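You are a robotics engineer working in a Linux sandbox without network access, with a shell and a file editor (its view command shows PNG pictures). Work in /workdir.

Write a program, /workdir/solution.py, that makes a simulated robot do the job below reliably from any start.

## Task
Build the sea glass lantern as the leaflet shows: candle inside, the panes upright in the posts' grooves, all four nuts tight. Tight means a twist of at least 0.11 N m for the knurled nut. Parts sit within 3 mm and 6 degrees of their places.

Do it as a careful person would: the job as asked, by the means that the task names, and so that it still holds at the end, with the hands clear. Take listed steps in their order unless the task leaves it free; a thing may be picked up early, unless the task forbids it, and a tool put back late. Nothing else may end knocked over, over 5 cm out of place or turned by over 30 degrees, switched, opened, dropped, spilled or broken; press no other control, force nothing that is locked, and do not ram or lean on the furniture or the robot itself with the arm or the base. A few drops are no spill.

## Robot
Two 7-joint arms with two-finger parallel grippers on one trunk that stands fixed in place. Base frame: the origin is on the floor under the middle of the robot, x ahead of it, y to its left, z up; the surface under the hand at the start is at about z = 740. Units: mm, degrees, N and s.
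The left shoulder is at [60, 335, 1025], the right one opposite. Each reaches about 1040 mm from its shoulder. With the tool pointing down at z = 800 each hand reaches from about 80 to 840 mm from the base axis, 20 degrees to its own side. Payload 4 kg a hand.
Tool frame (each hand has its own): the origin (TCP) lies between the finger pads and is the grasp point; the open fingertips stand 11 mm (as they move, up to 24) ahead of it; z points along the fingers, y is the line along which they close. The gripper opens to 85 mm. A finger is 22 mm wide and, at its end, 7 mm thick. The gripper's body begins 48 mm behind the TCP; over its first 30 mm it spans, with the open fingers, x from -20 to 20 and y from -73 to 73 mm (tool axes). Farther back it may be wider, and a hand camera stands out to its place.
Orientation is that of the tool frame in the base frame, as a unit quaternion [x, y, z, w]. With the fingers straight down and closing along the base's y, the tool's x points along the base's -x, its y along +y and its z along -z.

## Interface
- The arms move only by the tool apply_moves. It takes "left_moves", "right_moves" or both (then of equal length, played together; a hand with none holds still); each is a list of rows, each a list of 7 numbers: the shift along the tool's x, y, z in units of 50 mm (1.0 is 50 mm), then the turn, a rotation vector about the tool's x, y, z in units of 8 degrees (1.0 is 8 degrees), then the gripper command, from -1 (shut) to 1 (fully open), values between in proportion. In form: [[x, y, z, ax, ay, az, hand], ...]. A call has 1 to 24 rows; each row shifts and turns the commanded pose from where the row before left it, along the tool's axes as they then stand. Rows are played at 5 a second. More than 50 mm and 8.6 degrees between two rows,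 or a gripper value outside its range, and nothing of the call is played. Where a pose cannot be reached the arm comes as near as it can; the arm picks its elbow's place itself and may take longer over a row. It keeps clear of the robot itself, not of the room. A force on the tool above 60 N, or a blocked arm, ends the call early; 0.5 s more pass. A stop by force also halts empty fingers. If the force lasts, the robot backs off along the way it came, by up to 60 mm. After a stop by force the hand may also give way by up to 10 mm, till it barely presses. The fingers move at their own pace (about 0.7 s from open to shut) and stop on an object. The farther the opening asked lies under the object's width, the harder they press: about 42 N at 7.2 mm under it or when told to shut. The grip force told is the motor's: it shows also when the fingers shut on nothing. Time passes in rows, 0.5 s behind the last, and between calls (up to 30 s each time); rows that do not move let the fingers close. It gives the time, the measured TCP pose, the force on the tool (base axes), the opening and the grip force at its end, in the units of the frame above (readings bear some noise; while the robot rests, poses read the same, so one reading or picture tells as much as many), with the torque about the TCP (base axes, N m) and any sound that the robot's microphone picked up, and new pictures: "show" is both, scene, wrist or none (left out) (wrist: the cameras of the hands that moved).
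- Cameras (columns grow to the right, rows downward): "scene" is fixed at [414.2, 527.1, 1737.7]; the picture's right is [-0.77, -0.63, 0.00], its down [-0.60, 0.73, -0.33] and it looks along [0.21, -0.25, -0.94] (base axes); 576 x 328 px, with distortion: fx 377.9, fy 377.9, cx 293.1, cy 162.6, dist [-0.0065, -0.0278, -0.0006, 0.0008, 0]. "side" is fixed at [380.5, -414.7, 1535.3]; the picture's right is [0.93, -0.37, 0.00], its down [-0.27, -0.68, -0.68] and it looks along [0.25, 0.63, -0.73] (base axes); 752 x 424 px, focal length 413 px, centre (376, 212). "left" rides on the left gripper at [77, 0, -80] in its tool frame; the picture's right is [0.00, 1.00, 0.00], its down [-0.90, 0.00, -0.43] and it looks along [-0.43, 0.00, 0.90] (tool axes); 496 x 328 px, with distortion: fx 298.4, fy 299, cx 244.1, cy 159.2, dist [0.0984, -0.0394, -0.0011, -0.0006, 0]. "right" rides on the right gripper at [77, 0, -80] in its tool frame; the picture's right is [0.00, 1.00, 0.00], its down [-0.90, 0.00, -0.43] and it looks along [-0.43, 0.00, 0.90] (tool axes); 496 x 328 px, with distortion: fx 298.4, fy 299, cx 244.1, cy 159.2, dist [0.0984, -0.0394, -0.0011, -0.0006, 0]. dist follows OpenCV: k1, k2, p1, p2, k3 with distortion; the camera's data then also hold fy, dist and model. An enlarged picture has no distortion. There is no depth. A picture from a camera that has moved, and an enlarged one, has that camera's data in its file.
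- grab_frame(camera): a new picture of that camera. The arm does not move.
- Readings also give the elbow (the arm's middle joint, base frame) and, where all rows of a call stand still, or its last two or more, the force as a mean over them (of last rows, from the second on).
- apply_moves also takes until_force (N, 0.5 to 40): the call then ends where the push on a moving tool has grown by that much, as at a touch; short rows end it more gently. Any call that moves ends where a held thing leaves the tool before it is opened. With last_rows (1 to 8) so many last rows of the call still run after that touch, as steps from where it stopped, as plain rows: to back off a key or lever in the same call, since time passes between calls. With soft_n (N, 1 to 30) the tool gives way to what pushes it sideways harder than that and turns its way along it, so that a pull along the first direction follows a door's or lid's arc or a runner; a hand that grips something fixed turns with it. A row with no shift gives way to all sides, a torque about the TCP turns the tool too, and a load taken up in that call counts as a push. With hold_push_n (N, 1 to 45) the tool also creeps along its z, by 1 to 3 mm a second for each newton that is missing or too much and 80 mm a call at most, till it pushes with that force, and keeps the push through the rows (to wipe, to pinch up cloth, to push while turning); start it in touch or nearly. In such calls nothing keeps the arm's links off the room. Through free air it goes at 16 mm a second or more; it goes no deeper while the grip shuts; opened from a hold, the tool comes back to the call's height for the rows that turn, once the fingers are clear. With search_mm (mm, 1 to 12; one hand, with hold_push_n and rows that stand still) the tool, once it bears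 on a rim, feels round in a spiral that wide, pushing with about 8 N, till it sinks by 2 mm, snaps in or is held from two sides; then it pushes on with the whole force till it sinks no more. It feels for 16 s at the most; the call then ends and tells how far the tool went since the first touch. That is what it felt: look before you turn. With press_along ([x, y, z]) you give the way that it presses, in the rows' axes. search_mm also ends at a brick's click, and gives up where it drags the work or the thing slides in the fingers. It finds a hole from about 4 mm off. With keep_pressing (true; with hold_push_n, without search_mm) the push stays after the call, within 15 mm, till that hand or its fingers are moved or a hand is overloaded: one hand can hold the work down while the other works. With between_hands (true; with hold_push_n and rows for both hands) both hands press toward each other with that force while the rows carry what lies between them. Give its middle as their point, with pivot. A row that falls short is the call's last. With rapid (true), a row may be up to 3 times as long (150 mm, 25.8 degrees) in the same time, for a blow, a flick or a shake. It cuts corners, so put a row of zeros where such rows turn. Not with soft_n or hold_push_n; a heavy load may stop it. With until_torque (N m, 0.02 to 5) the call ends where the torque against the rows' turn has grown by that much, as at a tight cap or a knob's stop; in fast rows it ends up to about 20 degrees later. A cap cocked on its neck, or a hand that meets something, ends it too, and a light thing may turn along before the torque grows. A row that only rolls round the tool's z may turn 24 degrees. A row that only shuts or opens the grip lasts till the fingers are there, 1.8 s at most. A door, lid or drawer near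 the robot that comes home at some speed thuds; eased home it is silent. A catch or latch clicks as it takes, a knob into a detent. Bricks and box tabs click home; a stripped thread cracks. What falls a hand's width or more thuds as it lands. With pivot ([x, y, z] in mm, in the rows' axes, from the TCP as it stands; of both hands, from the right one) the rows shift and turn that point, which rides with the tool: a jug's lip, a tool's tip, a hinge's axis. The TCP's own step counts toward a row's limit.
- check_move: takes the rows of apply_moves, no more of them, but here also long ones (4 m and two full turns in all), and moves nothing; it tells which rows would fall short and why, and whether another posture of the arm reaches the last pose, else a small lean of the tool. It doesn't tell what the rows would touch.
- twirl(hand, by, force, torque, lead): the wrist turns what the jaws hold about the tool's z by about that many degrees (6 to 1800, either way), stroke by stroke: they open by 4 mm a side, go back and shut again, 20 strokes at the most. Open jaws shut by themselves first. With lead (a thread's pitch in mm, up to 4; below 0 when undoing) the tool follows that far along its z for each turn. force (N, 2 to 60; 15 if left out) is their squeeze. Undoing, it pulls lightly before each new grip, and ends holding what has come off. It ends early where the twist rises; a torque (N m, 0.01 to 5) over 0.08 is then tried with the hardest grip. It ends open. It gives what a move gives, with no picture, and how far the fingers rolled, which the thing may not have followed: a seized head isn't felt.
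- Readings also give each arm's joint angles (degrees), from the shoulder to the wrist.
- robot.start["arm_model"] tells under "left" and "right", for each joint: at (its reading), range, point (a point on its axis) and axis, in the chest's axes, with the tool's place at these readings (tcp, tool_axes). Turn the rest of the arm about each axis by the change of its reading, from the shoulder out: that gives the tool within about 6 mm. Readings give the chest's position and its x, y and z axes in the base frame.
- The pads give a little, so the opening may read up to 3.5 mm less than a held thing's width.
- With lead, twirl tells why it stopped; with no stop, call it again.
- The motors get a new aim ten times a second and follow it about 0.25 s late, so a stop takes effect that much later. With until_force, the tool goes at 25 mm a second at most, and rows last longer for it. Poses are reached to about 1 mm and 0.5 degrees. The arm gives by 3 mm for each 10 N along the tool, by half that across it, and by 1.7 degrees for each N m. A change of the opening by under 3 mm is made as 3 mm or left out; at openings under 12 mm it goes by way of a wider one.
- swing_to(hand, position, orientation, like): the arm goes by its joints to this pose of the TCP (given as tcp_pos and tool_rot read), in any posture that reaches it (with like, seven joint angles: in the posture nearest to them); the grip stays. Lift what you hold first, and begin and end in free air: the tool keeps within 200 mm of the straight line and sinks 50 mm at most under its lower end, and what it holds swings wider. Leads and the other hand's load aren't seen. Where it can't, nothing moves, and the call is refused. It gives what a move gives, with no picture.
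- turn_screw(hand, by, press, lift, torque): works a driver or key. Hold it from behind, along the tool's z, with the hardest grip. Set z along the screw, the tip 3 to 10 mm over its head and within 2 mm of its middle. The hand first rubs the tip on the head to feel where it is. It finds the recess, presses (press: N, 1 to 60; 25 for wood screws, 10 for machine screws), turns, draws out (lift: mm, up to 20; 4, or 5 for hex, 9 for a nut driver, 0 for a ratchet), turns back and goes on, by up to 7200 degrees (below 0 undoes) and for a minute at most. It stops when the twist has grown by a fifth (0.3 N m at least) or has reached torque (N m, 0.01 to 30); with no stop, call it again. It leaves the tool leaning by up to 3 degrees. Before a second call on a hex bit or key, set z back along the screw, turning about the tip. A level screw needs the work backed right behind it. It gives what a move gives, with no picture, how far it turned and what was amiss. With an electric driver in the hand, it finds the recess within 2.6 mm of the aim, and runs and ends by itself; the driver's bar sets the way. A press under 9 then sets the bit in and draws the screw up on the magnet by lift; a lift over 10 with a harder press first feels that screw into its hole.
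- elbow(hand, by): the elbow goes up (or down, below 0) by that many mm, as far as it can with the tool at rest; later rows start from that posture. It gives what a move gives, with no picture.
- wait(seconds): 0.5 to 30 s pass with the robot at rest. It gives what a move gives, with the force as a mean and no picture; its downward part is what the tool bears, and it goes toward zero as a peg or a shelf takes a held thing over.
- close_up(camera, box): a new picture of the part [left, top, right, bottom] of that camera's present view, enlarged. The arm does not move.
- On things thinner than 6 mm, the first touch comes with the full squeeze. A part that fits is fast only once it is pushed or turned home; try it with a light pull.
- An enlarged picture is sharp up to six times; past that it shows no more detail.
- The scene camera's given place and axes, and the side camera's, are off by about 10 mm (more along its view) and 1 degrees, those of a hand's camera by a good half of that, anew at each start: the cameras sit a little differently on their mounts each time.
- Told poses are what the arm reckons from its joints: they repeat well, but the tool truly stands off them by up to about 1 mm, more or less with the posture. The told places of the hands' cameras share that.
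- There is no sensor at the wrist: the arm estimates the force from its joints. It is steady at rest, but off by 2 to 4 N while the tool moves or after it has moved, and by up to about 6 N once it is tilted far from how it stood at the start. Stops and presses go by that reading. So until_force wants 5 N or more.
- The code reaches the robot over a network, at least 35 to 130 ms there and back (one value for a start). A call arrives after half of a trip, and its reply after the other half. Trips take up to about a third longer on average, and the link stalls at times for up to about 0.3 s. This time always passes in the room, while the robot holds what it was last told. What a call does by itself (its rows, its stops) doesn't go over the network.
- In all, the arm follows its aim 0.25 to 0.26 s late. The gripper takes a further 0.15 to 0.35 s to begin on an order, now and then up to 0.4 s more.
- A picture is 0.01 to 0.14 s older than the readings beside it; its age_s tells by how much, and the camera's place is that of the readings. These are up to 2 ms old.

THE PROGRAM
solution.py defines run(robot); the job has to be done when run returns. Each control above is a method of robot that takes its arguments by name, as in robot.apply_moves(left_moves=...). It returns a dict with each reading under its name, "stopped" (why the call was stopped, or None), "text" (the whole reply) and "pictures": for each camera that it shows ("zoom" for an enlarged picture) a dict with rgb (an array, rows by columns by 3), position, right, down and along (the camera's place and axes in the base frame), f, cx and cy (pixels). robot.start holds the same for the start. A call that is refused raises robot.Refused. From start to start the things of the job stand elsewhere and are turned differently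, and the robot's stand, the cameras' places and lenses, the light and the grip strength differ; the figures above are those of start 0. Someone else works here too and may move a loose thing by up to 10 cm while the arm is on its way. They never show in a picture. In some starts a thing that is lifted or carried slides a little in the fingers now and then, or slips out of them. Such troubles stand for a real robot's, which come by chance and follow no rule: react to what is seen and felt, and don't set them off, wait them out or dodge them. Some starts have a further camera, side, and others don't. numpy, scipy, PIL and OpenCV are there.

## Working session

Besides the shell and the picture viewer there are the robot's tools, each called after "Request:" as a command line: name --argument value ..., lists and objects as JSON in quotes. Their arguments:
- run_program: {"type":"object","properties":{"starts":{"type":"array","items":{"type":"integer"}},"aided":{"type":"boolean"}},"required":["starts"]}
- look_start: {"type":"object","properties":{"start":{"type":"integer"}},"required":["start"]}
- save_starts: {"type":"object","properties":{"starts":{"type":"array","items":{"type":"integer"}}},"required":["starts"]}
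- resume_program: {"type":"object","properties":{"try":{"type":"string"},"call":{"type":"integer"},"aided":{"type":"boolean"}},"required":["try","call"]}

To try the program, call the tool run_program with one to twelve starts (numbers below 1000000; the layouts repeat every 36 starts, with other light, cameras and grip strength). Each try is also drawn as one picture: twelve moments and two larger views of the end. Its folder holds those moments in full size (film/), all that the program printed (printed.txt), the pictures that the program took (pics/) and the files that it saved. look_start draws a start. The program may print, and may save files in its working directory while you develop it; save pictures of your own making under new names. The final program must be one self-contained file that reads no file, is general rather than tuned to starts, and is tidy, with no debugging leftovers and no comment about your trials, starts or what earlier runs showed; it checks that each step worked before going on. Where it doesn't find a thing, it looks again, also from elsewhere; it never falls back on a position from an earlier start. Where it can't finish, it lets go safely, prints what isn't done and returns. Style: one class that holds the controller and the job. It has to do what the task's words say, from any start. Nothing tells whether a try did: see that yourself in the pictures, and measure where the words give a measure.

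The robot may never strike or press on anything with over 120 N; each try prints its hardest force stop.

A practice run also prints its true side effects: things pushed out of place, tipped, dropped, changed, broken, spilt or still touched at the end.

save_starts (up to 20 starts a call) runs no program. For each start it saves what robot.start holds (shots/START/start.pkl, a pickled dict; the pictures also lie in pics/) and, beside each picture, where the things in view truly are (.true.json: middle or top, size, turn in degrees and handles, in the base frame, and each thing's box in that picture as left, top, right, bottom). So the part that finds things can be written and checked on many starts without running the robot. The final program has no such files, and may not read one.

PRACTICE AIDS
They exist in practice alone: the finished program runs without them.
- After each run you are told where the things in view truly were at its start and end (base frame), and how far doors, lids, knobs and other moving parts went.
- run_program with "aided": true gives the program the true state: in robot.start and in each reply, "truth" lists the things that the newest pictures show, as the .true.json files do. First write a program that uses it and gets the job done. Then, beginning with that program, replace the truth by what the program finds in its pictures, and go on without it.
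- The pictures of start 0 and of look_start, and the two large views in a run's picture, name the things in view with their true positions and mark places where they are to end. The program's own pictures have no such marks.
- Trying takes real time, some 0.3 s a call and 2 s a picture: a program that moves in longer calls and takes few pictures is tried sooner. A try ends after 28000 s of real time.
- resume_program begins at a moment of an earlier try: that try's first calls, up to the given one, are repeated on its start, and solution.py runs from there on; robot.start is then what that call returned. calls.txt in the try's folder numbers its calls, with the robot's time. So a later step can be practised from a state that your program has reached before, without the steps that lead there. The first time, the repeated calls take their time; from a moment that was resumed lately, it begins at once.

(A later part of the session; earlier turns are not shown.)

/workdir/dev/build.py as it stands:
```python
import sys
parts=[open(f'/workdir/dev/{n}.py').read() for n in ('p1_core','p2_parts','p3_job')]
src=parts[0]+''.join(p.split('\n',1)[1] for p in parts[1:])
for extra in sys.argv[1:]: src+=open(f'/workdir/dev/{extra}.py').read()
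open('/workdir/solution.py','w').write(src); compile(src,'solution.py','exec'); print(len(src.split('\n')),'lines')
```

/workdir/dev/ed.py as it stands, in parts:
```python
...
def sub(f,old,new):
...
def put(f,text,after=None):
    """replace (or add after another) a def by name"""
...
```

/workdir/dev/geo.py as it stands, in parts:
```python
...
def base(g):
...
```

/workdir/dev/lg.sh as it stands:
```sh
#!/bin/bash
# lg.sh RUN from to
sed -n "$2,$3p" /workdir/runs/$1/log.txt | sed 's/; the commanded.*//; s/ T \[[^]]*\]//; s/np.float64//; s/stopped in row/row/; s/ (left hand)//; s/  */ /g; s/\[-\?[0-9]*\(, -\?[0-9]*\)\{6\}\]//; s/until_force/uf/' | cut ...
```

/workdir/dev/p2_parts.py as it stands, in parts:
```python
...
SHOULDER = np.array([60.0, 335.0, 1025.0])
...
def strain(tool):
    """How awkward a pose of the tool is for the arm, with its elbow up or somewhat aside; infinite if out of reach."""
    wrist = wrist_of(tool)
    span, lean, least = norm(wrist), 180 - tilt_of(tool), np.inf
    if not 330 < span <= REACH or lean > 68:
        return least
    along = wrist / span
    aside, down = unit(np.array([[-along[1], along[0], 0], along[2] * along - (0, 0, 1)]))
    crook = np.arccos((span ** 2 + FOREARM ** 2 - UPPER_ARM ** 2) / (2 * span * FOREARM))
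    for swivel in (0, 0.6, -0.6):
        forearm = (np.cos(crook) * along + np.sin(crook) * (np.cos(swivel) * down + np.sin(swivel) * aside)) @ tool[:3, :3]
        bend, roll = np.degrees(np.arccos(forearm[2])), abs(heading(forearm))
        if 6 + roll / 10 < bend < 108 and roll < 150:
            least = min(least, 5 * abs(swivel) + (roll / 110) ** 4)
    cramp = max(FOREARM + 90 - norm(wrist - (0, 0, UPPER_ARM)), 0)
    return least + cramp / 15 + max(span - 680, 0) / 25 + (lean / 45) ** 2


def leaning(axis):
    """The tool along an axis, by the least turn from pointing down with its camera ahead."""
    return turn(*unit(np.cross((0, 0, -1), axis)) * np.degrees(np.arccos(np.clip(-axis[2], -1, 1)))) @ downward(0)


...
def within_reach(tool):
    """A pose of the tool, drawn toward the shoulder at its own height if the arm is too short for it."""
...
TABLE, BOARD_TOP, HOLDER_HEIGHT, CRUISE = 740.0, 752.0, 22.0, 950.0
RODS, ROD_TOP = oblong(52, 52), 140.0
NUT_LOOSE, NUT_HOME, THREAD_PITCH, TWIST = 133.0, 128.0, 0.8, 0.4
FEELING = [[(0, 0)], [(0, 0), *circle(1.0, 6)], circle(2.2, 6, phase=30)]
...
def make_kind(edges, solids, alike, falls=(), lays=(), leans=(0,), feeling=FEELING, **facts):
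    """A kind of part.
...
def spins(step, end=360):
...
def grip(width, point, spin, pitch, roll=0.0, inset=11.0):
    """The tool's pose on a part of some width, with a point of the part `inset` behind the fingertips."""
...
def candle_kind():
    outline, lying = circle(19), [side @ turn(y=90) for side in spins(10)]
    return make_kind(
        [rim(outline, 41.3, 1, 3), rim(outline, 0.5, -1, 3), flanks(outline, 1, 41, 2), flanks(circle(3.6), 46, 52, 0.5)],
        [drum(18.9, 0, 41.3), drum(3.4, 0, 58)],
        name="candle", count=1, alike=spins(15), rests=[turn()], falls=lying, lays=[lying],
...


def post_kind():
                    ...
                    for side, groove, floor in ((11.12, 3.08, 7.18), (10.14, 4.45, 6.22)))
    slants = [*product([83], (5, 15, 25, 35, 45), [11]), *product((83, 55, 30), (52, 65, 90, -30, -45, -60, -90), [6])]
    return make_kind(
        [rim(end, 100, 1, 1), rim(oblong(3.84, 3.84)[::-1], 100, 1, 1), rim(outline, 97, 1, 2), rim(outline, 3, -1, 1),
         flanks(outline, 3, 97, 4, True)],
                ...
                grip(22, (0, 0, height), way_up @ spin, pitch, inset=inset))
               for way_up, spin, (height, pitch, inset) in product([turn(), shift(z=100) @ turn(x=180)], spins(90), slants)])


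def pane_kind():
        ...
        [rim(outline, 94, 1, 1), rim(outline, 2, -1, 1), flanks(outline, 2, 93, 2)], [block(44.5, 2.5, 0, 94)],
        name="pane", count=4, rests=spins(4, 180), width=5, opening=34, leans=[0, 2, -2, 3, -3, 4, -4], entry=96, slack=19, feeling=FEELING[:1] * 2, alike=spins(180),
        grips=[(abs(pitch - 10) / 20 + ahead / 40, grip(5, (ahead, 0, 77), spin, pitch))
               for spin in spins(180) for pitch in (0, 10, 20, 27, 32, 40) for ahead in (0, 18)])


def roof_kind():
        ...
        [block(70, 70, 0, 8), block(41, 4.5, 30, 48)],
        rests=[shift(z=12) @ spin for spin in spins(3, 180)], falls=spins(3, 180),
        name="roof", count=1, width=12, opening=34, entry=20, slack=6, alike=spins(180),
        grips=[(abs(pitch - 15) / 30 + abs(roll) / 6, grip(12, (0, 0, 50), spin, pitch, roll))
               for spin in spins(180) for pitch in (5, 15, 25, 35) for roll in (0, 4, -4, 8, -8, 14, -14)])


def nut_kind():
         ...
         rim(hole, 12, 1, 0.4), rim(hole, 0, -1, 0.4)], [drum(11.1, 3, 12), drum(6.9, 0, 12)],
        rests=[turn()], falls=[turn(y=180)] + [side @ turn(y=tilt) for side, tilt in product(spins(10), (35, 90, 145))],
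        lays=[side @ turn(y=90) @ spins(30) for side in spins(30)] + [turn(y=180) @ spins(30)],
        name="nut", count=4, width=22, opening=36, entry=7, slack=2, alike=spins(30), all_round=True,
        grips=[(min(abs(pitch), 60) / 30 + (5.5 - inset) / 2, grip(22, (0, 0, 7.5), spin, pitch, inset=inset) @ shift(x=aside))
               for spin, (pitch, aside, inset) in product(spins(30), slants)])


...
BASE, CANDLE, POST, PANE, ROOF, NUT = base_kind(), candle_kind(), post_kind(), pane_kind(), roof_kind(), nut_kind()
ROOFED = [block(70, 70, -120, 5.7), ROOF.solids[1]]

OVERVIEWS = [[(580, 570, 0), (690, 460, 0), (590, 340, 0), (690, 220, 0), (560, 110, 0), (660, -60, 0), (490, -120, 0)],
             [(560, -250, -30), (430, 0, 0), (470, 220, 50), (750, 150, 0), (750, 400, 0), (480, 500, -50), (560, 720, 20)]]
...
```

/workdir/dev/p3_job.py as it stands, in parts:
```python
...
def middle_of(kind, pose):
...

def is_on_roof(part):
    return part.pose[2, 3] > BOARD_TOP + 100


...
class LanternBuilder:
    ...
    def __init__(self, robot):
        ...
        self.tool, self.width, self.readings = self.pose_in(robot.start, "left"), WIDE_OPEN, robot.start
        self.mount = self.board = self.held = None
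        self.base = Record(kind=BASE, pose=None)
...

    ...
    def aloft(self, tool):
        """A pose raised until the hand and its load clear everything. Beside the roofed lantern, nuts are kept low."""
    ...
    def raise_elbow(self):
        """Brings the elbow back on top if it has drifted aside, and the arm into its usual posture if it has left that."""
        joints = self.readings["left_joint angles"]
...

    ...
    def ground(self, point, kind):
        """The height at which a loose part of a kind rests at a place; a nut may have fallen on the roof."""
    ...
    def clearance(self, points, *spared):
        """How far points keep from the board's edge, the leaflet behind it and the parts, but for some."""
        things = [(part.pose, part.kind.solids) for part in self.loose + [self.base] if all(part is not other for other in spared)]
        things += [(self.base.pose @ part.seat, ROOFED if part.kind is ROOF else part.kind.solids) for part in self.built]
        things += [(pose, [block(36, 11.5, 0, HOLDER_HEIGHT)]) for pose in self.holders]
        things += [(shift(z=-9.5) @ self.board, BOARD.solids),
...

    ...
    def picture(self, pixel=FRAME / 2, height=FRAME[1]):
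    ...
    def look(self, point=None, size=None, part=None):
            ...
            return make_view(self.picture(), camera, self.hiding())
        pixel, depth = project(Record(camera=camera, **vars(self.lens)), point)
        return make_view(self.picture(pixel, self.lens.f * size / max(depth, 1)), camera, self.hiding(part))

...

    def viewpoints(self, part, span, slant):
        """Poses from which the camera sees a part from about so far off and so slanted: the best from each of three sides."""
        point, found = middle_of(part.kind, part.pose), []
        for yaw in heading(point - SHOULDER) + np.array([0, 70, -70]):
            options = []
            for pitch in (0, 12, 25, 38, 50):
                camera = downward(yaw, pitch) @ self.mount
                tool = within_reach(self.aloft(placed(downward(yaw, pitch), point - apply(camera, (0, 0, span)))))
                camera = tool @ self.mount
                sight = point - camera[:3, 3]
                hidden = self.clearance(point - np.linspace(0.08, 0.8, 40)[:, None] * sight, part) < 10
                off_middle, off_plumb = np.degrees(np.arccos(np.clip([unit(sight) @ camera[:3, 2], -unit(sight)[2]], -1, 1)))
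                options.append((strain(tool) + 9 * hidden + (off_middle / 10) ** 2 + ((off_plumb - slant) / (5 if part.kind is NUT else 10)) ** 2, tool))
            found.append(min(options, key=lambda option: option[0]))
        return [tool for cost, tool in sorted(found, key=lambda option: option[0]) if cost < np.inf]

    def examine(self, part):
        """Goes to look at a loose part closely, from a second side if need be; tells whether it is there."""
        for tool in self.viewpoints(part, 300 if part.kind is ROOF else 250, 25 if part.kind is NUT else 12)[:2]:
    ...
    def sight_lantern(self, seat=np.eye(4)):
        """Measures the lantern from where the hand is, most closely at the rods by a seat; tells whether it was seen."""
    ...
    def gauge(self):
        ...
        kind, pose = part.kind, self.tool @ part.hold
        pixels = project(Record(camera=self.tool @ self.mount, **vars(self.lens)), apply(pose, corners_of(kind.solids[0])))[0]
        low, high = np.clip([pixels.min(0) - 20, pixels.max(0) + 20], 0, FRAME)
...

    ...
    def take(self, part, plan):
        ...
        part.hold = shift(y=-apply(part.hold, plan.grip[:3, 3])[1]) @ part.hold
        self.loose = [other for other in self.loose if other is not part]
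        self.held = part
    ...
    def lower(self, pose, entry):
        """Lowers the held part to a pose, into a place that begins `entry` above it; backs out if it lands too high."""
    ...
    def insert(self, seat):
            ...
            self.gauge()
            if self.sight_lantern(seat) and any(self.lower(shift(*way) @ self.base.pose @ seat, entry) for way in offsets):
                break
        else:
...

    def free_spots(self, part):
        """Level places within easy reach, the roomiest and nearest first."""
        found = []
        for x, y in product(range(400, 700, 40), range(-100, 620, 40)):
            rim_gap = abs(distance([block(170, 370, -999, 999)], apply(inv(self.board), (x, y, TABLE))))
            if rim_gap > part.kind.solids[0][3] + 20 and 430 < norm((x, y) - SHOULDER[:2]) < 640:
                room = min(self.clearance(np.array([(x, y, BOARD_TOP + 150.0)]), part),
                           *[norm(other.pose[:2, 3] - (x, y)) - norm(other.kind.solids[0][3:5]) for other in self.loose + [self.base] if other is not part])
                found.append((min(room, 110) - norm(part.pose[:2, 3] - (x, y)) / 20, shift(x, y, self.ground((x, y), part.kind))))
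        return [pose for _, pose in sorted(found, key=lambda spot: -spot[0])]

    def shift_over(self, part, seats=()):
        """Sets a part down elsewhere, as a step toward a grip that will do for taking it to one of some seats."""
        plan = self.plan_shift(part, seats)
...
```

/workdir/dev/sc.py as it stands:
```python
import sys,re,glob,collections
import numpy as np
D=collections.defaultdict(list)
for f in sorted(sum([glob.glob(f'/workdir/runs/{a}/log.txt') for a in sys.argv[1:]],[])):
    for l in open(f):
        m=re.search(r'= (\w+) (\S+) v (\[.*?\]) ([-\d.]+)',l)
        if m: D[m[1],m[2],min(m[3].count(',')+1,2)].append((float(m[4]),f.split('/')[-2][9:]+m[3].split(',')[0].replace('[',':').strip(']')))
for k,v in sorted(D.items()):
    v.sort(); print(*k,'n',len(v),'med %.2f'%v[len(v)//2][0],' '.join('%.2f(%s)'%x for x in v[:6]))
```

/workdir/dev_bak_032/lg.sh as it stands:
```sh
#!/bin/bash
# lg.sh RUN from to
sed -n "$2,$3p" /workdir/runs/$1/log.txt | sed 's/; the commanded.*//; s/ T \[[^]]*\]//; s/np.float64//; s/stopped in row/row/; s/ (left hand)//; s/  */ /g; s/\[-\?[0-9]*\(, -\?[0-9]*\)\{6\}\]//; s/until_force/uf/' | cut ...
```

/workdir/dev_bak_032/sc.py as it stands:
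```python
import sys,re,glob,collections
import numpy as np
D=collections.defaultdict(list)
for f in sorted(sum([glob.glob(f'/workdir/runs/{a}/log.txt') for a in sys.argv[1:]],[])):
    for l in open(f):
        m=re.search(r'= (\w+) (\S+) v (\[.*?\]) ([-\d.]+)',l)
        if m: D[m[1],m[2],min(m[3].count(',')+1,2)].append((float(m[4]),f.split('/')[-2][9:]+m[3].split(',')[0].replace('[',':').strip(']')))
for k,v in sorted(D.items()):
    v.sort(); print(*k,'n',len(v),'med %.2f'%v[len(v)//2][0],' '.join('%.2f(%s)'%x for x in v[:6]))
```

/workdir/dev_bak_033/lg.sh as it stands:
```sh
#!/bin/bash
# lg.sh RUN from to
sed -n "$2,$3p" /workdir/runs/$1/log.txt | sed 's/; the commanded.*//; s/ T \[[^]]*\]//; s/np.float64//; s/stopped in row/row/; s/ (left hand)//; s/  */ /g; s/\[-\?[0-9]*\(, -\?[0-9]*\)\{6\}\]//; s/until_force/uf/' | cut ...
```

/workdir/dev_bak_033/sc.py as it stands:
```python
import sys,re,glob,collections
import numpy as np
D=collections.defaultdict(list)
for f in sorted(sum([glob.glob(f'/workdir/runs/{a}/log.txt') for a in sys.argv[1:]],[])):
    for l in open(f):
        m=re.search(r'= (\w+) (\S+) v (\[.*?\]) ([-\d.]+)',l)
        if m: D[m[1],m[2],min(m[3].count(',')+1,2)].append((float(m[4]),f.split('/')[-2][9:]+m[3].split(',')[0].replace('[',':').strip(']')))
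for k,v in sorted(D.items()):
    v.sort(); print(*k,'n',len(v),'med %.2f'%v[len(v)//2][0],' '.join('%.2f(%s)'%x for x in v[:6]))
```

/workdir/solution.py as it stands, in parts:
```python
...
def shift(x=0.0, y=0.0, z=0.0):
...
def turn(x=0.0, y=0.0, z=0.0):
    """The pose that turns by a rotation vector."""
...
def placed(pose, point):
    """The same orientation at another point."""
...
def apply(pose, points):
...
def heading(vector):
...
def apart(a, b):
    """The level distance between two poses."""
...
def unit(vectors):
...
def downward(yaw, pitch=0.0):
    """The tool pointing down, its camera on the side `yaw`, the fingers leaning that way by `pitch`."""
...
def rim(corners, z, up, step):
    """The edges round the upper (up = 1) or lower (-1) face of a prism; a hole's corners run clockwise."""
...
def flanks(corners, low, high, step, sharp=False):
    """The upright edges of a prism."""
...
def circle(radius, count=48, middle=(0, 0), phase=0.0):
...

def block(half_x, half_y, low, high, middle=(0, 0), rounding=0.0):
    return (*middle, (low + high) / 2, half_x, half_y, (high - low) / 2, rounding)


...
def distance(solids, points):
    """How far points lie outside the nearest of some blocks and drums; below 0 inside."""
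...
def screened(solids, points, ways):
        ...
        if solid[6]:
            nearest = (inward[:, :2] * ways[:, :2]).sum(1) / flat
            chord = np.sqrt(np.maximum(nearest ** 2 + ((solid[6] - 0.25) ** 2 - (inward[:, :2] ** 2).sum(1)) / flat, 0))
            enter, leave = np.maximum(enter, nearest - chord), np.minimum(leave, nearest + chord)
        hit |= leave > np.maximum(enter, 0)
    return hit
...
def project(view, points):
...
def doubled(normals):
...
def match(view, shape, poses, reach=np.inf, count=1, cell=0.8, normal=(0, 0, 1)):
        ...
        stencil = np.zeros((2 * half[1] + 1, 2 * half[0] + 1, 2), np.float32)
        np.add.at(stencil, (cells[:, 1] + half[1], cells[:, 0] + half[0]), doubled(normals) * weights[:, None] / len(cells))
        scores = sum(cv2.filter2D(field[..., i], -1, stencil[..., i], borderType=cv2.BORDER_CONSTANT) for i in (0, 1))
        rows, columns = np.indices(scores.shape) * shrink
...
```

```bash
cd /workdir; for s in 203 213 214; do n=$(grep -n "missed the nut" runs/033_start$s/log.txt | head -1 | cut -d: -f1); dev/lg.sh 033_start$s $((n-8)) $n 200; sed -n "$n,\$p" runs/033_start$s/log.txt | grep -m4 "loose nut"; done; python3 dev/sc.py '033_*' | cut -c1-170
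```

```text
 425.2 = sight nut v [108] 0.90 [528.79 90.21 752. ] y2.1 t0.0
 425.2 = plan ('1.3', 'pick', '[528.79 90.21 778.24] y2.1 t180.0', 'place', '[698.07 245.51 911.8 ] y-30.1 t180.0', 'lean', (0.0))
 425.2 > take nut rt660
 428.8 .267 apply 10 [529.8 90.2 838.5] F [-0.7, -1.5, 1.0] w 36.4 0.0  
 428.8 = sight nut v [109] 0.91 [528.63 89.87 752. ] y3.3 t0.0
 430.0 .269 apply 2 [528.3 90. 814.4] F [-0.1, -2.4, 0.8] w 36.4 0.1  
 432.2 .270 apply 8 {'uf': 8} [528.6 90.5 778.2] F [-2.3, -2.6, 0.4] w 36.4 0.1  
 433.6 .271 apply 1 [528.7 90.4 778.2] F [-2.1, -2.6, 0.4] w 0.0 21.0  
 433.6 !! take the fingers missed the nut
 479.4 = loose nut None [505.77  35.77 752.  ] y1.0 t0.0
 479.4 = loose nut None [478.95 103.41 752.  ] y1.2 t0.0
 479.4 = loose nut None [504.84 199.09 752.  ] y1.4 t0.0
 479.4 = loose nut None [398.57  57.35 740.  ] y0.2 t0.0
 598.4 = sight nut v [121] 0.90 [501.62 323.65 752. ] y0.6 t0.0
 598.4 = plan ('1.3', 'pick', '[501.62 323.65 778.24] y30.6 t180.0', 'place', '[598.91 200.63 911.82] y-35.0 t180.0', 'lean', (0.0))
 598.4 > take nut rt965
 602.9 .342 apply 11 [501.5 324.4 838.3] F [-1.4, 0.2, 0.3] w 36.1 0.0  
 602.9 = sight nut v [122] 0.91 [501.24 324.04 752. ] y0.5 t0.0
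 604.1 .344 apply 2 [501.6 323.8 814.1] F [-1.0, -1.3, -0.7] w 36.1 0.1  
 606.3 .345 apply 8 {'uf': 8} [501.3 324.1 778. ] F [-1.7, -0.7, 1.5] w 36.1 0.1  
 607.7 .346 apply 1 [501.8 323.8 778.4] F [-1.7, -0.5, 0.6] w 0.0 35.2  
 607.7 !! take the fingers missed the nut
 653.5 = loose nut None [543.98 273.57 752.  ] y-0.4 t0.0
 653.5 = loose nut None [437.42 334.76 740.  ] y-0.2 t0.0
 653.5 = loose nut None [414.66 190.14 740.  ] y0.5 t0.0
 409.3 = sight nut v [115] 0.90 [ 591.87 -113.9 752. ] y-2.3 t0.0
 409.3 = plan ('2.2', 'pick', '[ 591.87 -113.9 778.24] y-32.3 t180.0', 'place', '[608.48 285.97 911.3 ] y37.0 t180.0', 'lean', (0.0))
 409.3 > take nut rt647
 415.4 .277 apply 14 [ 591.5 -114. 838.4] F [1.5, -0.2, -0.8] w 36.0 0.1  
 415.4 = sight nut v [116] 0.90 [ 591.32 -114.04 752. ] y-3.2 t0.0
 416.6 .279 apply 2 [ 591. -114.3 814. ] F [1.1, 0.1, -0.9] w 36.0 0.0  
 418.8 .280 apply 8 {'uf': 8} [ 591.7 -113.9 778.6] F [1.1, -0.3, 0.5] w 36.0 0.0  
 420.1 .281 apply 1 [ 591.7 -113.8 778.5] F [1.2, -0.5, 0.4] w 0.0 29.2  
 420.1 !! take the fingers missed the nut
 468.1 = loose nut None [ 646.97 -118.15  752.  ] y1.1 t0.0
 468.1 = loose nut None [485.41 -99.38 740.  ] y-2.6 t0.0
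 468.1 = loose nut None [470.38  39.93 740.  ] y0.2 t0.0
 468.1 = loose nut None [530.02  -9.13 752.  ] y0.8 t0.0
calibrate ? 1 n 12 med 0.93 0.89(216:1) 0.90(210:1) 0.90(214:1) 0.92(215:1) 0.92(219:1) 0.92(220:1)
calibrate ? 2 n 12 med 0.96 0.94(214:2) 0.95(208:2) 0.95(210:2) 0.95(216:2) 0.95(219:2) 0.96(203:2)
gauge candle 1 n 24 med 0.76 0.65(220:27) 0.68(216:23) 0.73(210:22) 0.73(214:23) 0.73(215:42) 0.74(210:24)
gauge nut 1 n 101 med 0.80 0.50(214:145) 0.59(210:126) 0.59(216:119) 0.59(218:114) 0.60(210:124) 0.62(219:112)
gauge post 1 n 96 med 0.75 0.66(218:52) 0.67(214:39) 0.67(216:57) 0.68(210:58) 0.68(214:48) 0.68(214:57)
gauge roof 1 n 24 med 0.69 0.61(220:107) 0.64(214:110) 0.64(215:122) 0.64(216:110) 0.65(210:104) 0.66(203:103)
sight base 1 n 3 med 0.84 0.83(218:19) 0.84(208:19) 0.85(220:19)
sight candle 1 n 42 med 0.92 0.01(215:21) 0.04(217:20) 0.72(219:20) 0.82(220:24) 0.83(217:19) 0.84(217:36)
sight nut 1 n 128 med 0.89 0.05(210:110) 0.67(215:12) 0.67(215:30) 0.69(215:166) 0.78(215:167) 0.79(210:12)
sight pane 1 n 96 med 0.83 0.67(214:64) 0.68(212:64) 0.68(216:71) 0.68(219:64) 0.68(219:71) 0.69(210:65)
sight post 1 n 96 med 0.77 0.69(216:55) 0.70(210:56) 0.70(214:56) 0.70(216:37) 0.70(220:60) 0.71(210:38)
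sight roof 1 n 24 med 0.79 0.74(217:124) 0.76(212:100) 0.76(219:100) 0.77(208:111) 0.77(210:101) 0.77(216:107)
sight_lantern ? 1 n 206 med 0.64 0.44(214:177) 0.45(214:172) 0.46(208:155) 0.46(213:113) 0.47(203:139) 0.47(214:146)
sight_lantern ? 2 n 206 med 0.85 0.67(216:147) 0.71(218:144) 0.71(218:157) 0.72(220:29) 0.73(214:191) 0.74(218:97)
sight_nut nut 2 n 102 med 0.86 0.75(214:150) 0.79(203:130) 0.79(219:117) 0.79(219:130) 0.79(219:156) 0.80(208:128)
```

```bash
cd /workdir; cat runs/03[0-3]_*/log.txt | grep -o "\] [a-zA-Z].*$" | grep -v "^\] [FTwy][ 0-9-]" | sed 's/[0-9.]\+/N/g' | sort | uniq -c | sort -rn | head; echo; cat runs/03[0-3]_*/log.txt | grep "^ *[0-9.]* *\.[0-9]" | sed 's/.*[0-9]\] //' | sed 's/[0-9.]\+/N/g' | sort | uniq -c | sort -rn | head -20 | cut -c1-200; python3 dev/tq.py '033_start212' ; python3 dev/tq.py '033_start216'; grep -m3 "until_torque" runs/033_start212/log.txt | cut -c1-200
```

```text
    724 ] TRUE []
    361 ] foot [N N N]
    166 ] foot [ N -N -N]
    146 ] foot [ N  N -N]
     98 ] foot [-N -N  N]
     86 ] TRUE [(N, N, N)]
     63 ] foot [-N  N  N]
     50 ] foot [-N -N -N]
     43 ] foot [-N  N -N]
     28 ] TRUE [(N, -N, N)]

  17688 
   1144 y-N tN
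   1051 yN tN
    973  N   = plan None
    585 y-N tN', 'lean', npNfloatN(N))
    583 N -N N
    565 N   = plan None
    503 N [N N N  ] yN tN
    475 TRUE []
    364 N  = plan None
    349  N  > examine nut rtN
    324 -N True
    323 stopped in row N (left hand): the torque grew by the amount asked; the commanded pose is now the measured one
    313 N True
    291 yN tN', 'lean', npNfloatN(N))
    213 stopped in row N (left hand): TOUCH; the commanded pose now lies on the row's line, as far along as the tool got
    198 N [N N N  ] y-N tN
    184 N N N
    182 left hand out of reach, approached as far as the arm can: row N
    177  N > mount_part nut rtN
start212 z4.7 ffffssssss 0.11:24/24 c(0.02) 0.04:7/24 c(0.15) z0.2 sssss z0.6 | z5.1 fffffsssss 0.18:24/24 c(-0.08) 0.07:6/24 c(0.04) s z0.5 sssss z0.3 | z5.4 fffffsss 0.23:20/24 c(0.21) ss 0.09:8/24 c(0.1) s z0.6 sss 0.18:8/24 c(0.13) s z0.4 | z5.2 fffffssss 0.13:16/24 c(0.2) 0.11:5/24 c(0.22) ss z0.5 s 0.17:5/24 c(0.39) ss 0.12:24/24 c(0.03) z0.6
start216 z4.9 fffffsss -0.22:16/24 -0.04:3/12 z0.4 | z5.0 fffffssss -0.06:7/24 c(-0.15) ss 0.15:13/24 0.07:7/12 z-0.2 | z4.4 fffffsss -0.17:20/24 c(0.26) s 0.03:5/24 c(0.35) 0.01:11/24 c(0.42) 0.02:5/24 c(0.25) z0.1 0.07:11/24 c(0.08) s -0.12:5/24 c(-0.01) ss z0.1 | z4.7 fffffssss 0.1:15/24 c(0.18) 0.11:3/24 c(0.19) 0.05:3/24 c(0.29) s z-0.4 s 0.07:16/24 c(0.29) 0.08:10/24 c(0.32) 0.15:16/24 c(0.32) s z0.0
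 473.9   .296 apply 14 {'until_torque': 0.4} [696.1 241.3 910.3] F [1.2, -2.8, -1.2] T [-0.06, 0.27, 0.03] w 22.7 21.5 [-10, 63, -60, 48, 50, 89, 137] 
 487.5   .300 apply 14 {'until_torque': 0.4} [696.5 241.5 909.3] F [-0.8, -1.3, 0.1] T [-0.04, -0.09, 0.03] w 22.7 22.0 [-9, 62, -57, 47, 48, 88, 137] 
 501.0   .304 apply 14 {'until_torque': 0.4} [696.8 241.9 909. ] F [0.5, 0.2, -0.6] T [-0.01, 0.11, -0.01] w 22.7 22.5 [-10, 64, -64, 47, 55, 90, 135] 
```

```bash
cd /workdir; python3 - <<'EOF'
import re
for s,k in ((208,2),(213,2),(214,4)):
    L=open(f'runs/033_start{s}/log.txt').read().split('\n'); idx=[i for i,l in enumerate(L) if '> insert nut' in l]
    for i in idx:
        j=next(j for j in range(i,len(L)) if '= sight_nut' in L[j] or '!!' in L[j])
        if j-i>25:
            print(s)
            for l in L[i-8:j+1]:
                if '= ' in l or 'TOUCH' in l: print(re.sub(r' +',' ',re.sub(r"\{.*?\}| T \[.*",'',l))[:150])
EOF
```

```text
208
 649.7 = sight nut v [133] 0.92 [549.85 116.61 752. ] y-3.1 t0.0
 656.4 = gauge nut v [134] 0.89 [549.35 115.51 787.46] y-3.2 t4.4
 656.4 = slid nut [-0.32 -0.07 0.41] [ 0. -3.33 0.01] foot [-1.09 -0.07 -0.13]
 662.8 = gauge nut v [136] 0.93 [581.99 128.41 949.08] y-44.1 t1.7
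 662.8 = slid nut [-0.02 -0.01 0.15] [ 0. -1.29 0. ] foot [-0.32 -0.01 -0.08]
 662.8 = sight_lantern ? v [137] 0.60 [650.97 203.34 752.1 ] y-74.6 t0.0
 662.8 = sight_lantern ? v [138, 139] 0.88 [651.16 202.82 752.25] y-74.4 t0.0
 662.8 = moved [0.28 0.41 0.04] -0.23 True
 669.1 .388 apply 9 [708.3 168.4 918.3] F [-1.6, 0.4, 0.7]
 672.5 = gauge nut v [141] 0.87 [598.72 197.07 948.97] y-44.5 t1.5
 672.5 = slid nut [0. 0.02 0.06] [-0. -0.29 -0. ] foot [-0.07 0.02 0.01]
 672.5 = sight_lantern ? v [142] 0.66 [650.24 203.06 752.23] y-74.6 t0.0
 672.5 = sight_lantern ? v [143, 144] 0.89 [650.56 202.83 752.04] y-74.4 t0.0
 672.5 = moved [-0.6 0.01 -0.22] -0.05 True
 678.7 .398 apply 10 [708. 168.5 917.6] F [-0.2, -0.1, 1.9]
 683.2 .401 apply 10 [708.3 168.4 917.8] F [-1.5, -0.3, 0.6]
 687.6 .404 apply 10 [708.3 168.8 917.6] F [-1.2, -0.6, 1.0]
 695.2 = off nut True [0.26 0.6 ] [ 0.01 -0.01 0. ] TRUE []
 701.6 = sight_nut nut v [146, 147] 0.80 [715.4 166.39 885.41] y-0.0 t0.3
213
 664.2 = sight nut v [134] 0.92 [544.05 274.3 752. ] y-1.0 t0.0
 670.9 = gauge nut v [135] 0.89 [542.36 273.84 786.74] y-1.1 t6.6
 670.9 = slid nut [-1.01 0.06 1.15] [-0.01 -5.53 -0.04] foot [-2.36 0.07 0.15]
 678.4 = gauge nut v [137] 0.88 [562.6 204.03 946.94] y-65.6 t1.3
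 678.4 = slid nut [ 0.1 -0.01 0.07] [-0. -0.95 -0. ] foot [-0.14 -0.01 -0.13]
 678.4 = sight_lantern ? v [138] 0.64 [655.23 247.68 752.08] y-95.1 t0.0
 678.4 = sight_lantern ? v [139, 140] 0.85 [654.77 247.7 752.75] y-95.0 t0.0
 678.4 = moved [-0.34 -0. 0.75] 0.23 True
 684.9 .389 apply 10 [696.9 195.7 920.5] F [-1.5, 0.0, 3.2]
 688.3 = gauge nut v [142] 0.83 [604.56 259.63 948.1 ] y-64.8 t5.8
 688.3 = slid nut [ 0.04 -0.01 0.03] [-0. -0.35 -0. ] foot [-0.05 -0.01 -0.04]
 688.3 = sight_lantern ? v [143] 0.67 [655.38 247.76 752.7 ] y-95.3 t0.0
 688.3 = sight_lantern ? v [144, 145] 0.93 [655.05 248.09 753.04] y-95.1 t0.0
 688.3 = moved [0.27 0.39 0.29] -0.03 True
 697.7 .400 apply 10 [696.5 195.9 920.3] F [-1.0, 1.4, 3.3]
 702.4 .403 apply 10 [698.3 195.2 920.5] F [-1.8, 2.1, 3.5]
 707.0 .406 apply 9 [697.6 197.1 920.4] F [-1.1, 1.9, 3.0]
 711.7 .409 apply 10 [695.9 196.7 918.9] F [-1.8, 0.7, 0.4]
 719.2 = off nut True [ 0.13 -0.1 ] [0. 0.01 0. ] TRUE []
 726.0 = sight_nut nut v [147, 148] 0.85 [702.19 191.34 884.61] y0.0 t0.3
214
 889.2 = sight nut v [168] 0.79 [529.87 -9.08 752. ] y1.4 t0.0
 895.5 = gauge nut v [169] 0.77 [529.32 -8.61 787.79] y1.4 t0.2
 895.5 = slid nut [-0.24 -0.08 -0.57] [-0.02 0.19 0.01] foot [-0.2 -0.08 -0.57]
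 898.9 = gauge nut v [171] 0.78 [593.61 228.22 949.6 ] y37.1 t0.4
 898.9 = slid nut [-0. -0.01 -0.02] [-0.02 -0.04 0. ] foot [-0.01 -0. -0.02]
 898.9 = sight_lantern ? v [172] 0.45 [635.6 219.26 752.22] y-23.0 t0.0
 898.9 = sight_lantern ? v [173, 174] 0.87 [635.74 219.34 752.36] y-23.0 t0.0
 898.9 = moved [-0.26 0.79 0.13] -0.28 True
 904.0 .513 apply 10 [568.8 192.4 918.1] F [0.0, -0.7, 0.5]
 907.0 = gauge nut v [176] 0.78 [605.31 125.17 947.8 ] y37.1 t0.3
 907.0 = slid nut [-0.02 -0. 0.04] [-0.02 -0.17 0. ] foot [-0.06 0. 0.04]
 907.0 = sight_lantern ? v [177] 0.44 [636.54 218.88 752.38] y-23.5 t0.0
 907.0 = sight_lantern ? v [178, 179] 0.78 [636.04 218.36 752.2 ] y-23.1 t0.0
 907.0 = moved [ 0.3 -0.98 -0.16] -0.02 True
 912.5 .523 apply 10 [568.7 191. 917.3] F [0.7, 0.1, -3.1]
 916.7 .526 apply 10 [570.1 190.4 917.9] F [0.6, -0.3, -2.2]
 921.5 .529 apply 10 [568.6 191.5 911.6] F [0.3, -0.2, -0.2]
 923.9 = off nut True [0.19 0.56] [-0.03 -0.07 -0. ] TRUE []
 928.8 = sight_nut nut v [181, 182] 0.81 [567.29 191.31 884.77] y0.0 t0.1
```

View /workdir/runs/033_start220/film.png

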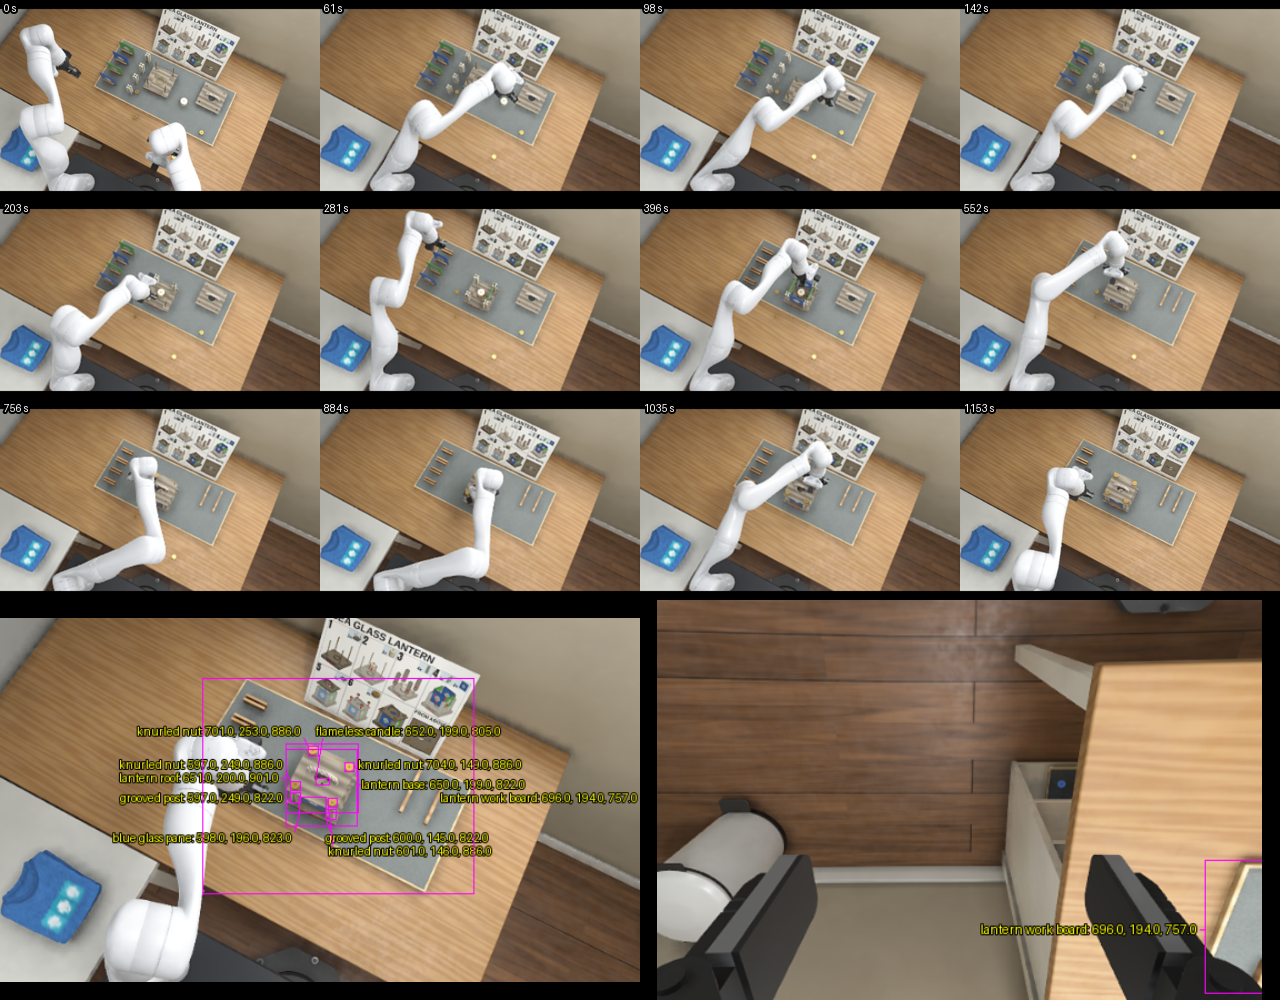

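```bash
cd /workdir; python3 - <<'EOF'
import re,glob,numpy as np
for f in sorted(glob.glob('runs/0[1-3]*/log.txt')):
    for l in open(f):
        m=re.search(r'= moved \[(.*?)\] (\S+)',l)
        if m and np.linalg.norm(list(map(float,m[1].split())))>9: print(f[5:-8],l.strip()[:60])
EOF
awk 'length>120{print FILENAME":"FNR": "length}' dev/p[123]_*.py | wc -l; python3 -m pyflakes --version; python3 -m pycodestyle --version; python3 dev/loss.py '0[1-3]*' | tail -40 | cut -c1-160
```

```text
010_start45 80.5  = moved [28.25 11.02  0.23] -23.49 True
26
017_start107 roof h208->d27/t0
017_start81 pane h113->d5/t0
017_start94 pane h111->d5/t0
025_start101 nut h44->same
025_start60 nut h36->d443/t90; nut h36->d13/t0; nut h206->d21/t0; nut h153->same
025_start94 pane h108->d7/t0; nut h165->d106/t0; nut h205->d89/t0
026_start102 nut h32->d6/t0
026_start107 nut h43->d5/t0
026_start111 pane h109->same
026_start60 post h240->d56/t0
030_start158 nut h45->same; nut h173->d12/t0; nut h35->same
030_start160 nut h142->same
030_start163 nut h197->d31/t180 d639/t0; nut h218->d182/t90
030_start178 pane h108->same
031_start154 nut h42->same
032_start200 nut h203->d61/t180
032_start203 post h241->same
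033_start214 nut h46->same
python3.13: No module named pyflakes
python3.13: No module named pycodestyle
```

```bash
cd /workdir/dev; python3 - <<'EOF'
from ed import *
sub(A,'''            nearest = (inward[:, :2] * ways[:, :2]).sum(1) / flat
            chord = np.sqrt(np.maximum(nearest ** 2 + ((solid[6] - 0.25) ** 2 - (inward[:, :2] ** 2).sum(1)) / flat, 0))
''','''            nearest = (inward[:, :2] * ways[:, :2]).sum(1) / flat
            inside = (solid[6] - 0.25) ** 2 - (inward[:, :2] ** 2).sum(1)
            chord = np.sqrt(np.maximum(nearest ** 2 + inside / flat, 0))
''')
sub(A,'''        np.add.at(stencil, (cells[:, 1] + half[1], cells[:, 0] + half[0]), doubled(normals) * weights[:, None] / len(cells))
''','''        np.add.at(stencil, tuple((cells + half).T[::-1]), doubled(normals) * weights[:, None] / len(cells))
''')
sub(A,'''def block(half_x, half_y, low, high, middle=(0, 0), rounding=0.0):
''','''def block(half_x, half_y, low, high, middle=(0, 0), rounding=0.0):
    """An upright solid: its middle, its three half sizes and the radius of its upright edges."""
''')
sub(B,'''        forearm = (np.cos(crook) * along + np.sin(crook) * (np.cos(swivel) * down + np.sin(swivel) * aside)) @ tool[:3, :3]
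''','''        across = np.cos(swivel) * down + np.sin(swivel) * aside
        forearm = (np.cos(crook) * along + np.sin(crook) * across) @ tool[:3, :3]
''')
sub(B,'''    outline, lying = circle(19), [side @ turn(y=90) for side in spins(10)]
    return make_kind(
        [rim(outline, 41.3, 1, 3), rim(outline, 0.5, -1, 3), flanks(outline, 1, 41, 2), flanks(circle(3.6), 46, 52, 0.5)],
''','''    outline, flame, lying = circle(19), circle(3.6), [side @ turn(y=90) for side in spins(10)]
    return make_kind(
        [rim(outline, 41.3, 1, 3), rim(outline, 0.5, -1, 3), flanks(outline, 1, 41, 2), flanks(flame, 46, 52, 0.5)],
''')
sub(B,'''    slants = [*product([83], (5, 15, 25, 35, 45), [11]), *product((83, 55, 30), (52, 65, 90, -30, -45, -60, -90), [6])]
''','''    slants = [*product([83], (5, 15, 25, 35, 45), [11]), *product((83, 55, 30), (52, 65, 90, -30, -45, -60, -90), [6])]
    ways_up = [turn(), shift(z=100) @ turn(x=180)]
''')
sub(B,"product([turn(), shift(z=100) @ turn(x=180)], spins(90), slants)","product(ways_up, spins(90), slants)")
sub(B,'''        name="pane", count=4, rests=spins(4, 180), width=5, opening=34, leans=[0, 2, -2, 3, -3, 4, -4], entry=96, slack=19, feeling=FEELING[:1] * 2, alike=spins(180),
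''','''        name="pane", count=4, alike=spins(180), rests=spins(4, 180), leans=(0, 2, -2, 3, -3, 4, -4),
        width=5, opening=34, entry=96, slack=19, feeling=FEELING[:1] * 2,
''')
sub(B,'''        rests=[shift(z=12) @ spin for spin in spins(3, 180)], falls=spins(3, 180),
        name="roof", count=1, width=12, opening=34, entry=20, slack=6, alike=spins(180),
''','''        name="roof", count=1, alike=spins(180), rests=[*shift(z=12) @ spins(3, 180)], falls=spins(3, 180),
        width=12, opening=34, entry=20, slack=6,
''')
sub(B,'''        rests=[turn()], falls=[turn(y=180)] + [side @ turn(y=tilt) for side, tilt in product(spins(10), (35, 90, 145))],
        lays=[side @ turn(y=90) @ spins(30) for side in spins(30)] + [turn(y=180) @ spins(30)],
        name="nut", count=4, width=22, opening=36, entry=7, slack=2, alike=spins(30), all_round=True,
        grips=[(min(abs(pitch), 60) / 30 + (5.5 - inset) / 2, grip(22, (0, 0, 7.5), spin, pitch, inset=inset) @ shift(x=aside))
''','''        name="nut", count=4, alike=spins(30), rests=[turn()], all_round=True,
        falls=[turn(y=180)] + [side @ turn(y=tilt) for side, tilt in product(spins(10), (35, 90, 145))],
        lays=[side @ turn(y=90) @ spins(30) for side in spins(30)] + [turn(y=180) @ spins(30)],
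        width=22, opening=36, entry=7, slack=2,
        grips=[(min(abs(pitch), 60) / 30 + (5.5 - inset) / 2,
                grip(22, (0, 0, 7.5), spin, pitch, inset=inset) @ shift(x=aside))
''')
s=open('p2_parts.py').read(); i=s.index('OVERVIEWS = ')
s=s[:i]+'''# The camera's places (x, y, yaw) for looking the table over; the second round is for things that are still missing.
OVERVIEWS = [
    [(580, 570, 0), (690, 460, 0), (590, 340, 0), (690, 220, 0), (560, 110, 0), (660, -60, 0), (490, -120, 0)],
    [(560, -250, -30), (430, 0, 0), (470, 220, 50), (750, 150, 0), (750, 400, 0), (480, 500, -50), (560, 720, 20)]]

# The leaflet's steps: a kind of part, its seats on the base (whose label is on the -y side) and its colour.
SIDES = [spin @ shift(0, -52, 24) for spin in spins(90)]
LEAFLET = ([(CANDLE, [shift(z=24)], None)]
           + [(POST, [shift(*rod, 20) for rod in RODS], None)] * 4
           + [(PANE, SIDES[1::2], "green"), (PANE, SIDES[0::2], "blue")] * 2
           + [(ROOF, [shift(z=120)], None)]
           + [(NUT, [shift(*rod, NUT_LOOSE) for rod in RODS], None)] * 4)
LOST = "has left the fingers"
'''
open('p2_parts.py','w').write(s)
sub(C,'"""Brings the elbow back on top if it has drifted aside, and the arm into its usual posture if it has left that."""','"""Brings the elbow back on top, or the whole arm into its usual posture, if it has drifted from there."""')
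sub(C,'''        things = [(part.pose, part.kind.solids) for part in self.loose + [self.base] if all(part is not other for other in spared)]
        things += [(self.base.pose @ part.seat, ROOFED if part.kind is ROOF else part.kind.solids) for part in self.built]
''','''        things = [(part.pose, part.kind.solids) for part in without(self.loose + [self.base], *spared)]
        things += [(self.base.pose @ part.seat, ROOFED if part.kind is ROOF else part.kind.solids)
                   for part in self.built]
''')
put(C,'''
def without(parts, *others):
    return [part for part in parts if all(part is not other for other in others)]
''',after='is_on_roof')
s=open('p3_job.py').read(); assert s.count("[other for other in self.loose if other is not part]")==2
open('p3_job.py','w').write(s.replace("[other for other in self.loose if other is not part]","without(self.loose, part)"))
put(C,'''
    def viewpoints(self, part, span, slant):
        """The best pose on each of three sides from which the camera sees a part, about so far off and so slanted."""
        point, leeway, found = middle_of(part.kind, part.pose), 5 if part.kind is NUT else 10, []
        for yaw in heading(point - SHOULDER) + np.array([0, 70, -70]):
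            options = []
            for pitch in (0, 12, 25, 38, 50):
                camera = downward(yaw, pitch) @ self.mount
                tool = within_reach(self.aloft(placed(downward(yaw, pitch), point - apply(camera, (0, 0, span)))))
                camera = tool @ self.mount
                sight = point - camera[:3, 3]
                hidden = self.clearance(point - np.linspace(0.08, 0.8, 40)[:, None] * sight, part) < 10
                askew = (angle_between(sight, camera[:3, 2]) / 10) ** 2
                askew += ((angle_between(sight, (0, 0, -1)) - slant) / leeway) ** 2
                options.append((strain(tool) + 9 * hidden + askew, tool))
            found.append(min(options, key=lambda option: option[0]))
        return [tool for cost, tool in sorted(found, key=lambda option: option[0]) if cost < np.inf]
''')
put(A,'''
def angle_between(a, b):
    return float(np.degrees(np.arccos(np.clip(np.dot(a, b) / (norm(a) * norm(b)), -1, 1))))
''',after='heading')
sub(B,"return turn(*unit(np.cross((0, 0, -1), axis)) * np.degrees(np.arccos(np.clip(-axis[2], -1, 1)))) @ downward(0)","return turn(*unit(np.cross((0, 0, -1), axis)) * angle_between((0, 0, -1), axis)) @ downward(0)")
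put(C,'''
    def lens_at(self, tool):
        """The hand camera's whole view with the tool at a pose, without a picture."""
        return Record(camera=tool @ self.mount, **vars(self.lens))
''',after='hiding')
sub(C,"project(Record(camera=camera, **vars(self.lens)), point)","project(self.lens_at(self.tool), point)")
sub(C,"project(Record(camera=self.tool @ self.mount, **vars(self.lens)), apply(pose","project(self.lens_at(self.tool), apply(pose")
sub(C,"self.mount = self.board = self.held = None","self.lens = self.mount = self.board = self.held = None")
sub(C,'''            if self.sight_lantern(seat) and any(self.lower(shift(*way) @ self.base.pose @ seat, entry) for way in offsets):
''','''            seen = self.sight_lantern(seat)
            if seen and any(self.lower(shift(*offset) @ self.base.pose @ seat, entry) for offset in offsets):
''')
put(C,'''
    def free_spots(self, part):
        """Level places within easy reach, the roomiest and nearest first."""
        found, others = [], without(self.loose + [self.base], part)
        for x, y in product(range(400, 700, 40), range(-100, 620, 40)):
            spot = shift(x, y, self.ground((x, y), part.kind))
            rim_gap = abs(distance([block(170, 370, -999, 999)], apply(inv(self.board), spot[:3, 3])))
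            if rim_gap > part.kind.solids[0][3] + 20 and 430 < norm((x, y) - SHOULDER[:2]) < 640:
                gaps = [apart(other.pose, spot) - norm(other.kind.solids[0][3:5]) for other in others]
                room = min(110, self.clearance(np.array([(x, y, BOARD_TOP + 150.0)]), part), *gaps)
                found.append((room - apart(part.pose, spot) / 20, spot))
        return [spot for _, spot in sorted(found, key=lambda option: -option[0])]
''')
EOF
awk 'length>120{print FILENAME":"FNR": "$0}' p[123]_*.py; cd ..; python3 dev/build.py; python3 - <<'EOF'
import ast,collections
t=ast.parse(open('/workdir/solution.py').read())
use=collections.Counter([n.id for n in ast.walk(t) if isinstance(n,ast.Name) and isinstance(n.ctx,ast.Load)]+[n.attr for n in ast.walk(t) if isinstance(n,ast.Attribute) and isinstance(n.ctx,ast.Load)])
for n in ast.walk(t):
    if isinstance(n,ast.FunctionDef):
        if not use[n.name]: print('unused def',n.name)
        ld={x.id for x in ast.walk(n) if isinstance(x,ast.Name) and isinstance(x.ctx,ast.Load)}
        for v in {x.id for x in ast.walk(n) if isinstance(x,ast.Name) and isinstance(x.ctx,ast.Store)}|{a.arg for a in n.args.args}:
            if v not in ld and v!='_': print('unused',n.name,v)
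    if isinstance(n,ast.Name) and isinstance(n.ctx,ast.Store) and n.id.isupper() and not use[n.id]: print('unused const',n.id)
EOF
cd dev; python3 dry.py 0 23 28 35 2>&1 | cut -c1-250
```

```text
p3_job.py:299:             hits = match(view, FINGERS, [shift(*rough[:3, 2] * depth) for depth in range(-24, 25, 2)], 30, normal=rough[:3, 2])
p3_job.py:441:         """Measures the lantern from where the hand is, most closely at the rods by a seat; tells whether it was seen."""
p3_job.py:508:                     self.travel(within_reach(shift(*apply(side, (0, -90, 0))[:2] - (self.tool @ self.mount)[:2, 3]) @ self.tool))
p3_job.py:546:         for way in product((-160, -120, -90, -60, -30, 0, 30), (-150, -110, -70, -35, 0, 35, 70, 110, 150), (0, 40, 80)):
p3_job.py:699:                 near = [nut for nut in nuts if distance(BASE.solids, apply(inv(base.pose), nut.pose[:3, 3] - path)).min() < 30]
p3_job.py:701:                     options.append((6 * max(excess, 0) + length + 50 * len(near) - min(gap, 20), shift(*path[-1]), near))
p3_job.py:706:         seats = [seat for seat in seats if all(part.kind is not kind or apart(part.seat, seat) > 1 for part in self.built)]
p3_job.py:743:             if norm((middle_of(kind, off) - middle_of(kind, turn()))[:2]) < 3.2 and (kind is not ROOF or tilt_of(off) < 1):
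p3_job.py:752:             twisted = [part for part in self.built if part.kind is POST and abs(turn_of(self.examine_built(part))[2]) > 3]
1442 lines
unused def run
unused def __init__
0 d0>535 ca2/15 po1/15 po2/15 po1/15 po2/5 pa3/10 pa0/10 pa1/10 pa0/10 ro2/17 nu3/15 nu1/0 nu1/0 nu1/0 382s 14s
23 d0>602 ca1/0 po1/15 po1/15 po1/15 po1/15 pa2/10 pa1/10 pa0/10 pa1/10 ro3/17 nu1/0 nu1/0 nu3/0 nu2/0 370s 10s
28 d32>608 ba0/0 ca3/15 po1/15 po1/15 po1/15 po1/15 pa2/10 pa1/10 pa0/10 pa1/10 ro2/17 nu1/0 nu5/15 nu3/15 nu1/0 381s 10s
35 d0>594 ca2/15 po1/15 po2/15 po1/15 po2/5 pa5/20L4 pa2/10 pa0/10 pa1/10 ro5/20 nu4/30 nu2/0 nu1/0 nu9/50 392s 10s
```

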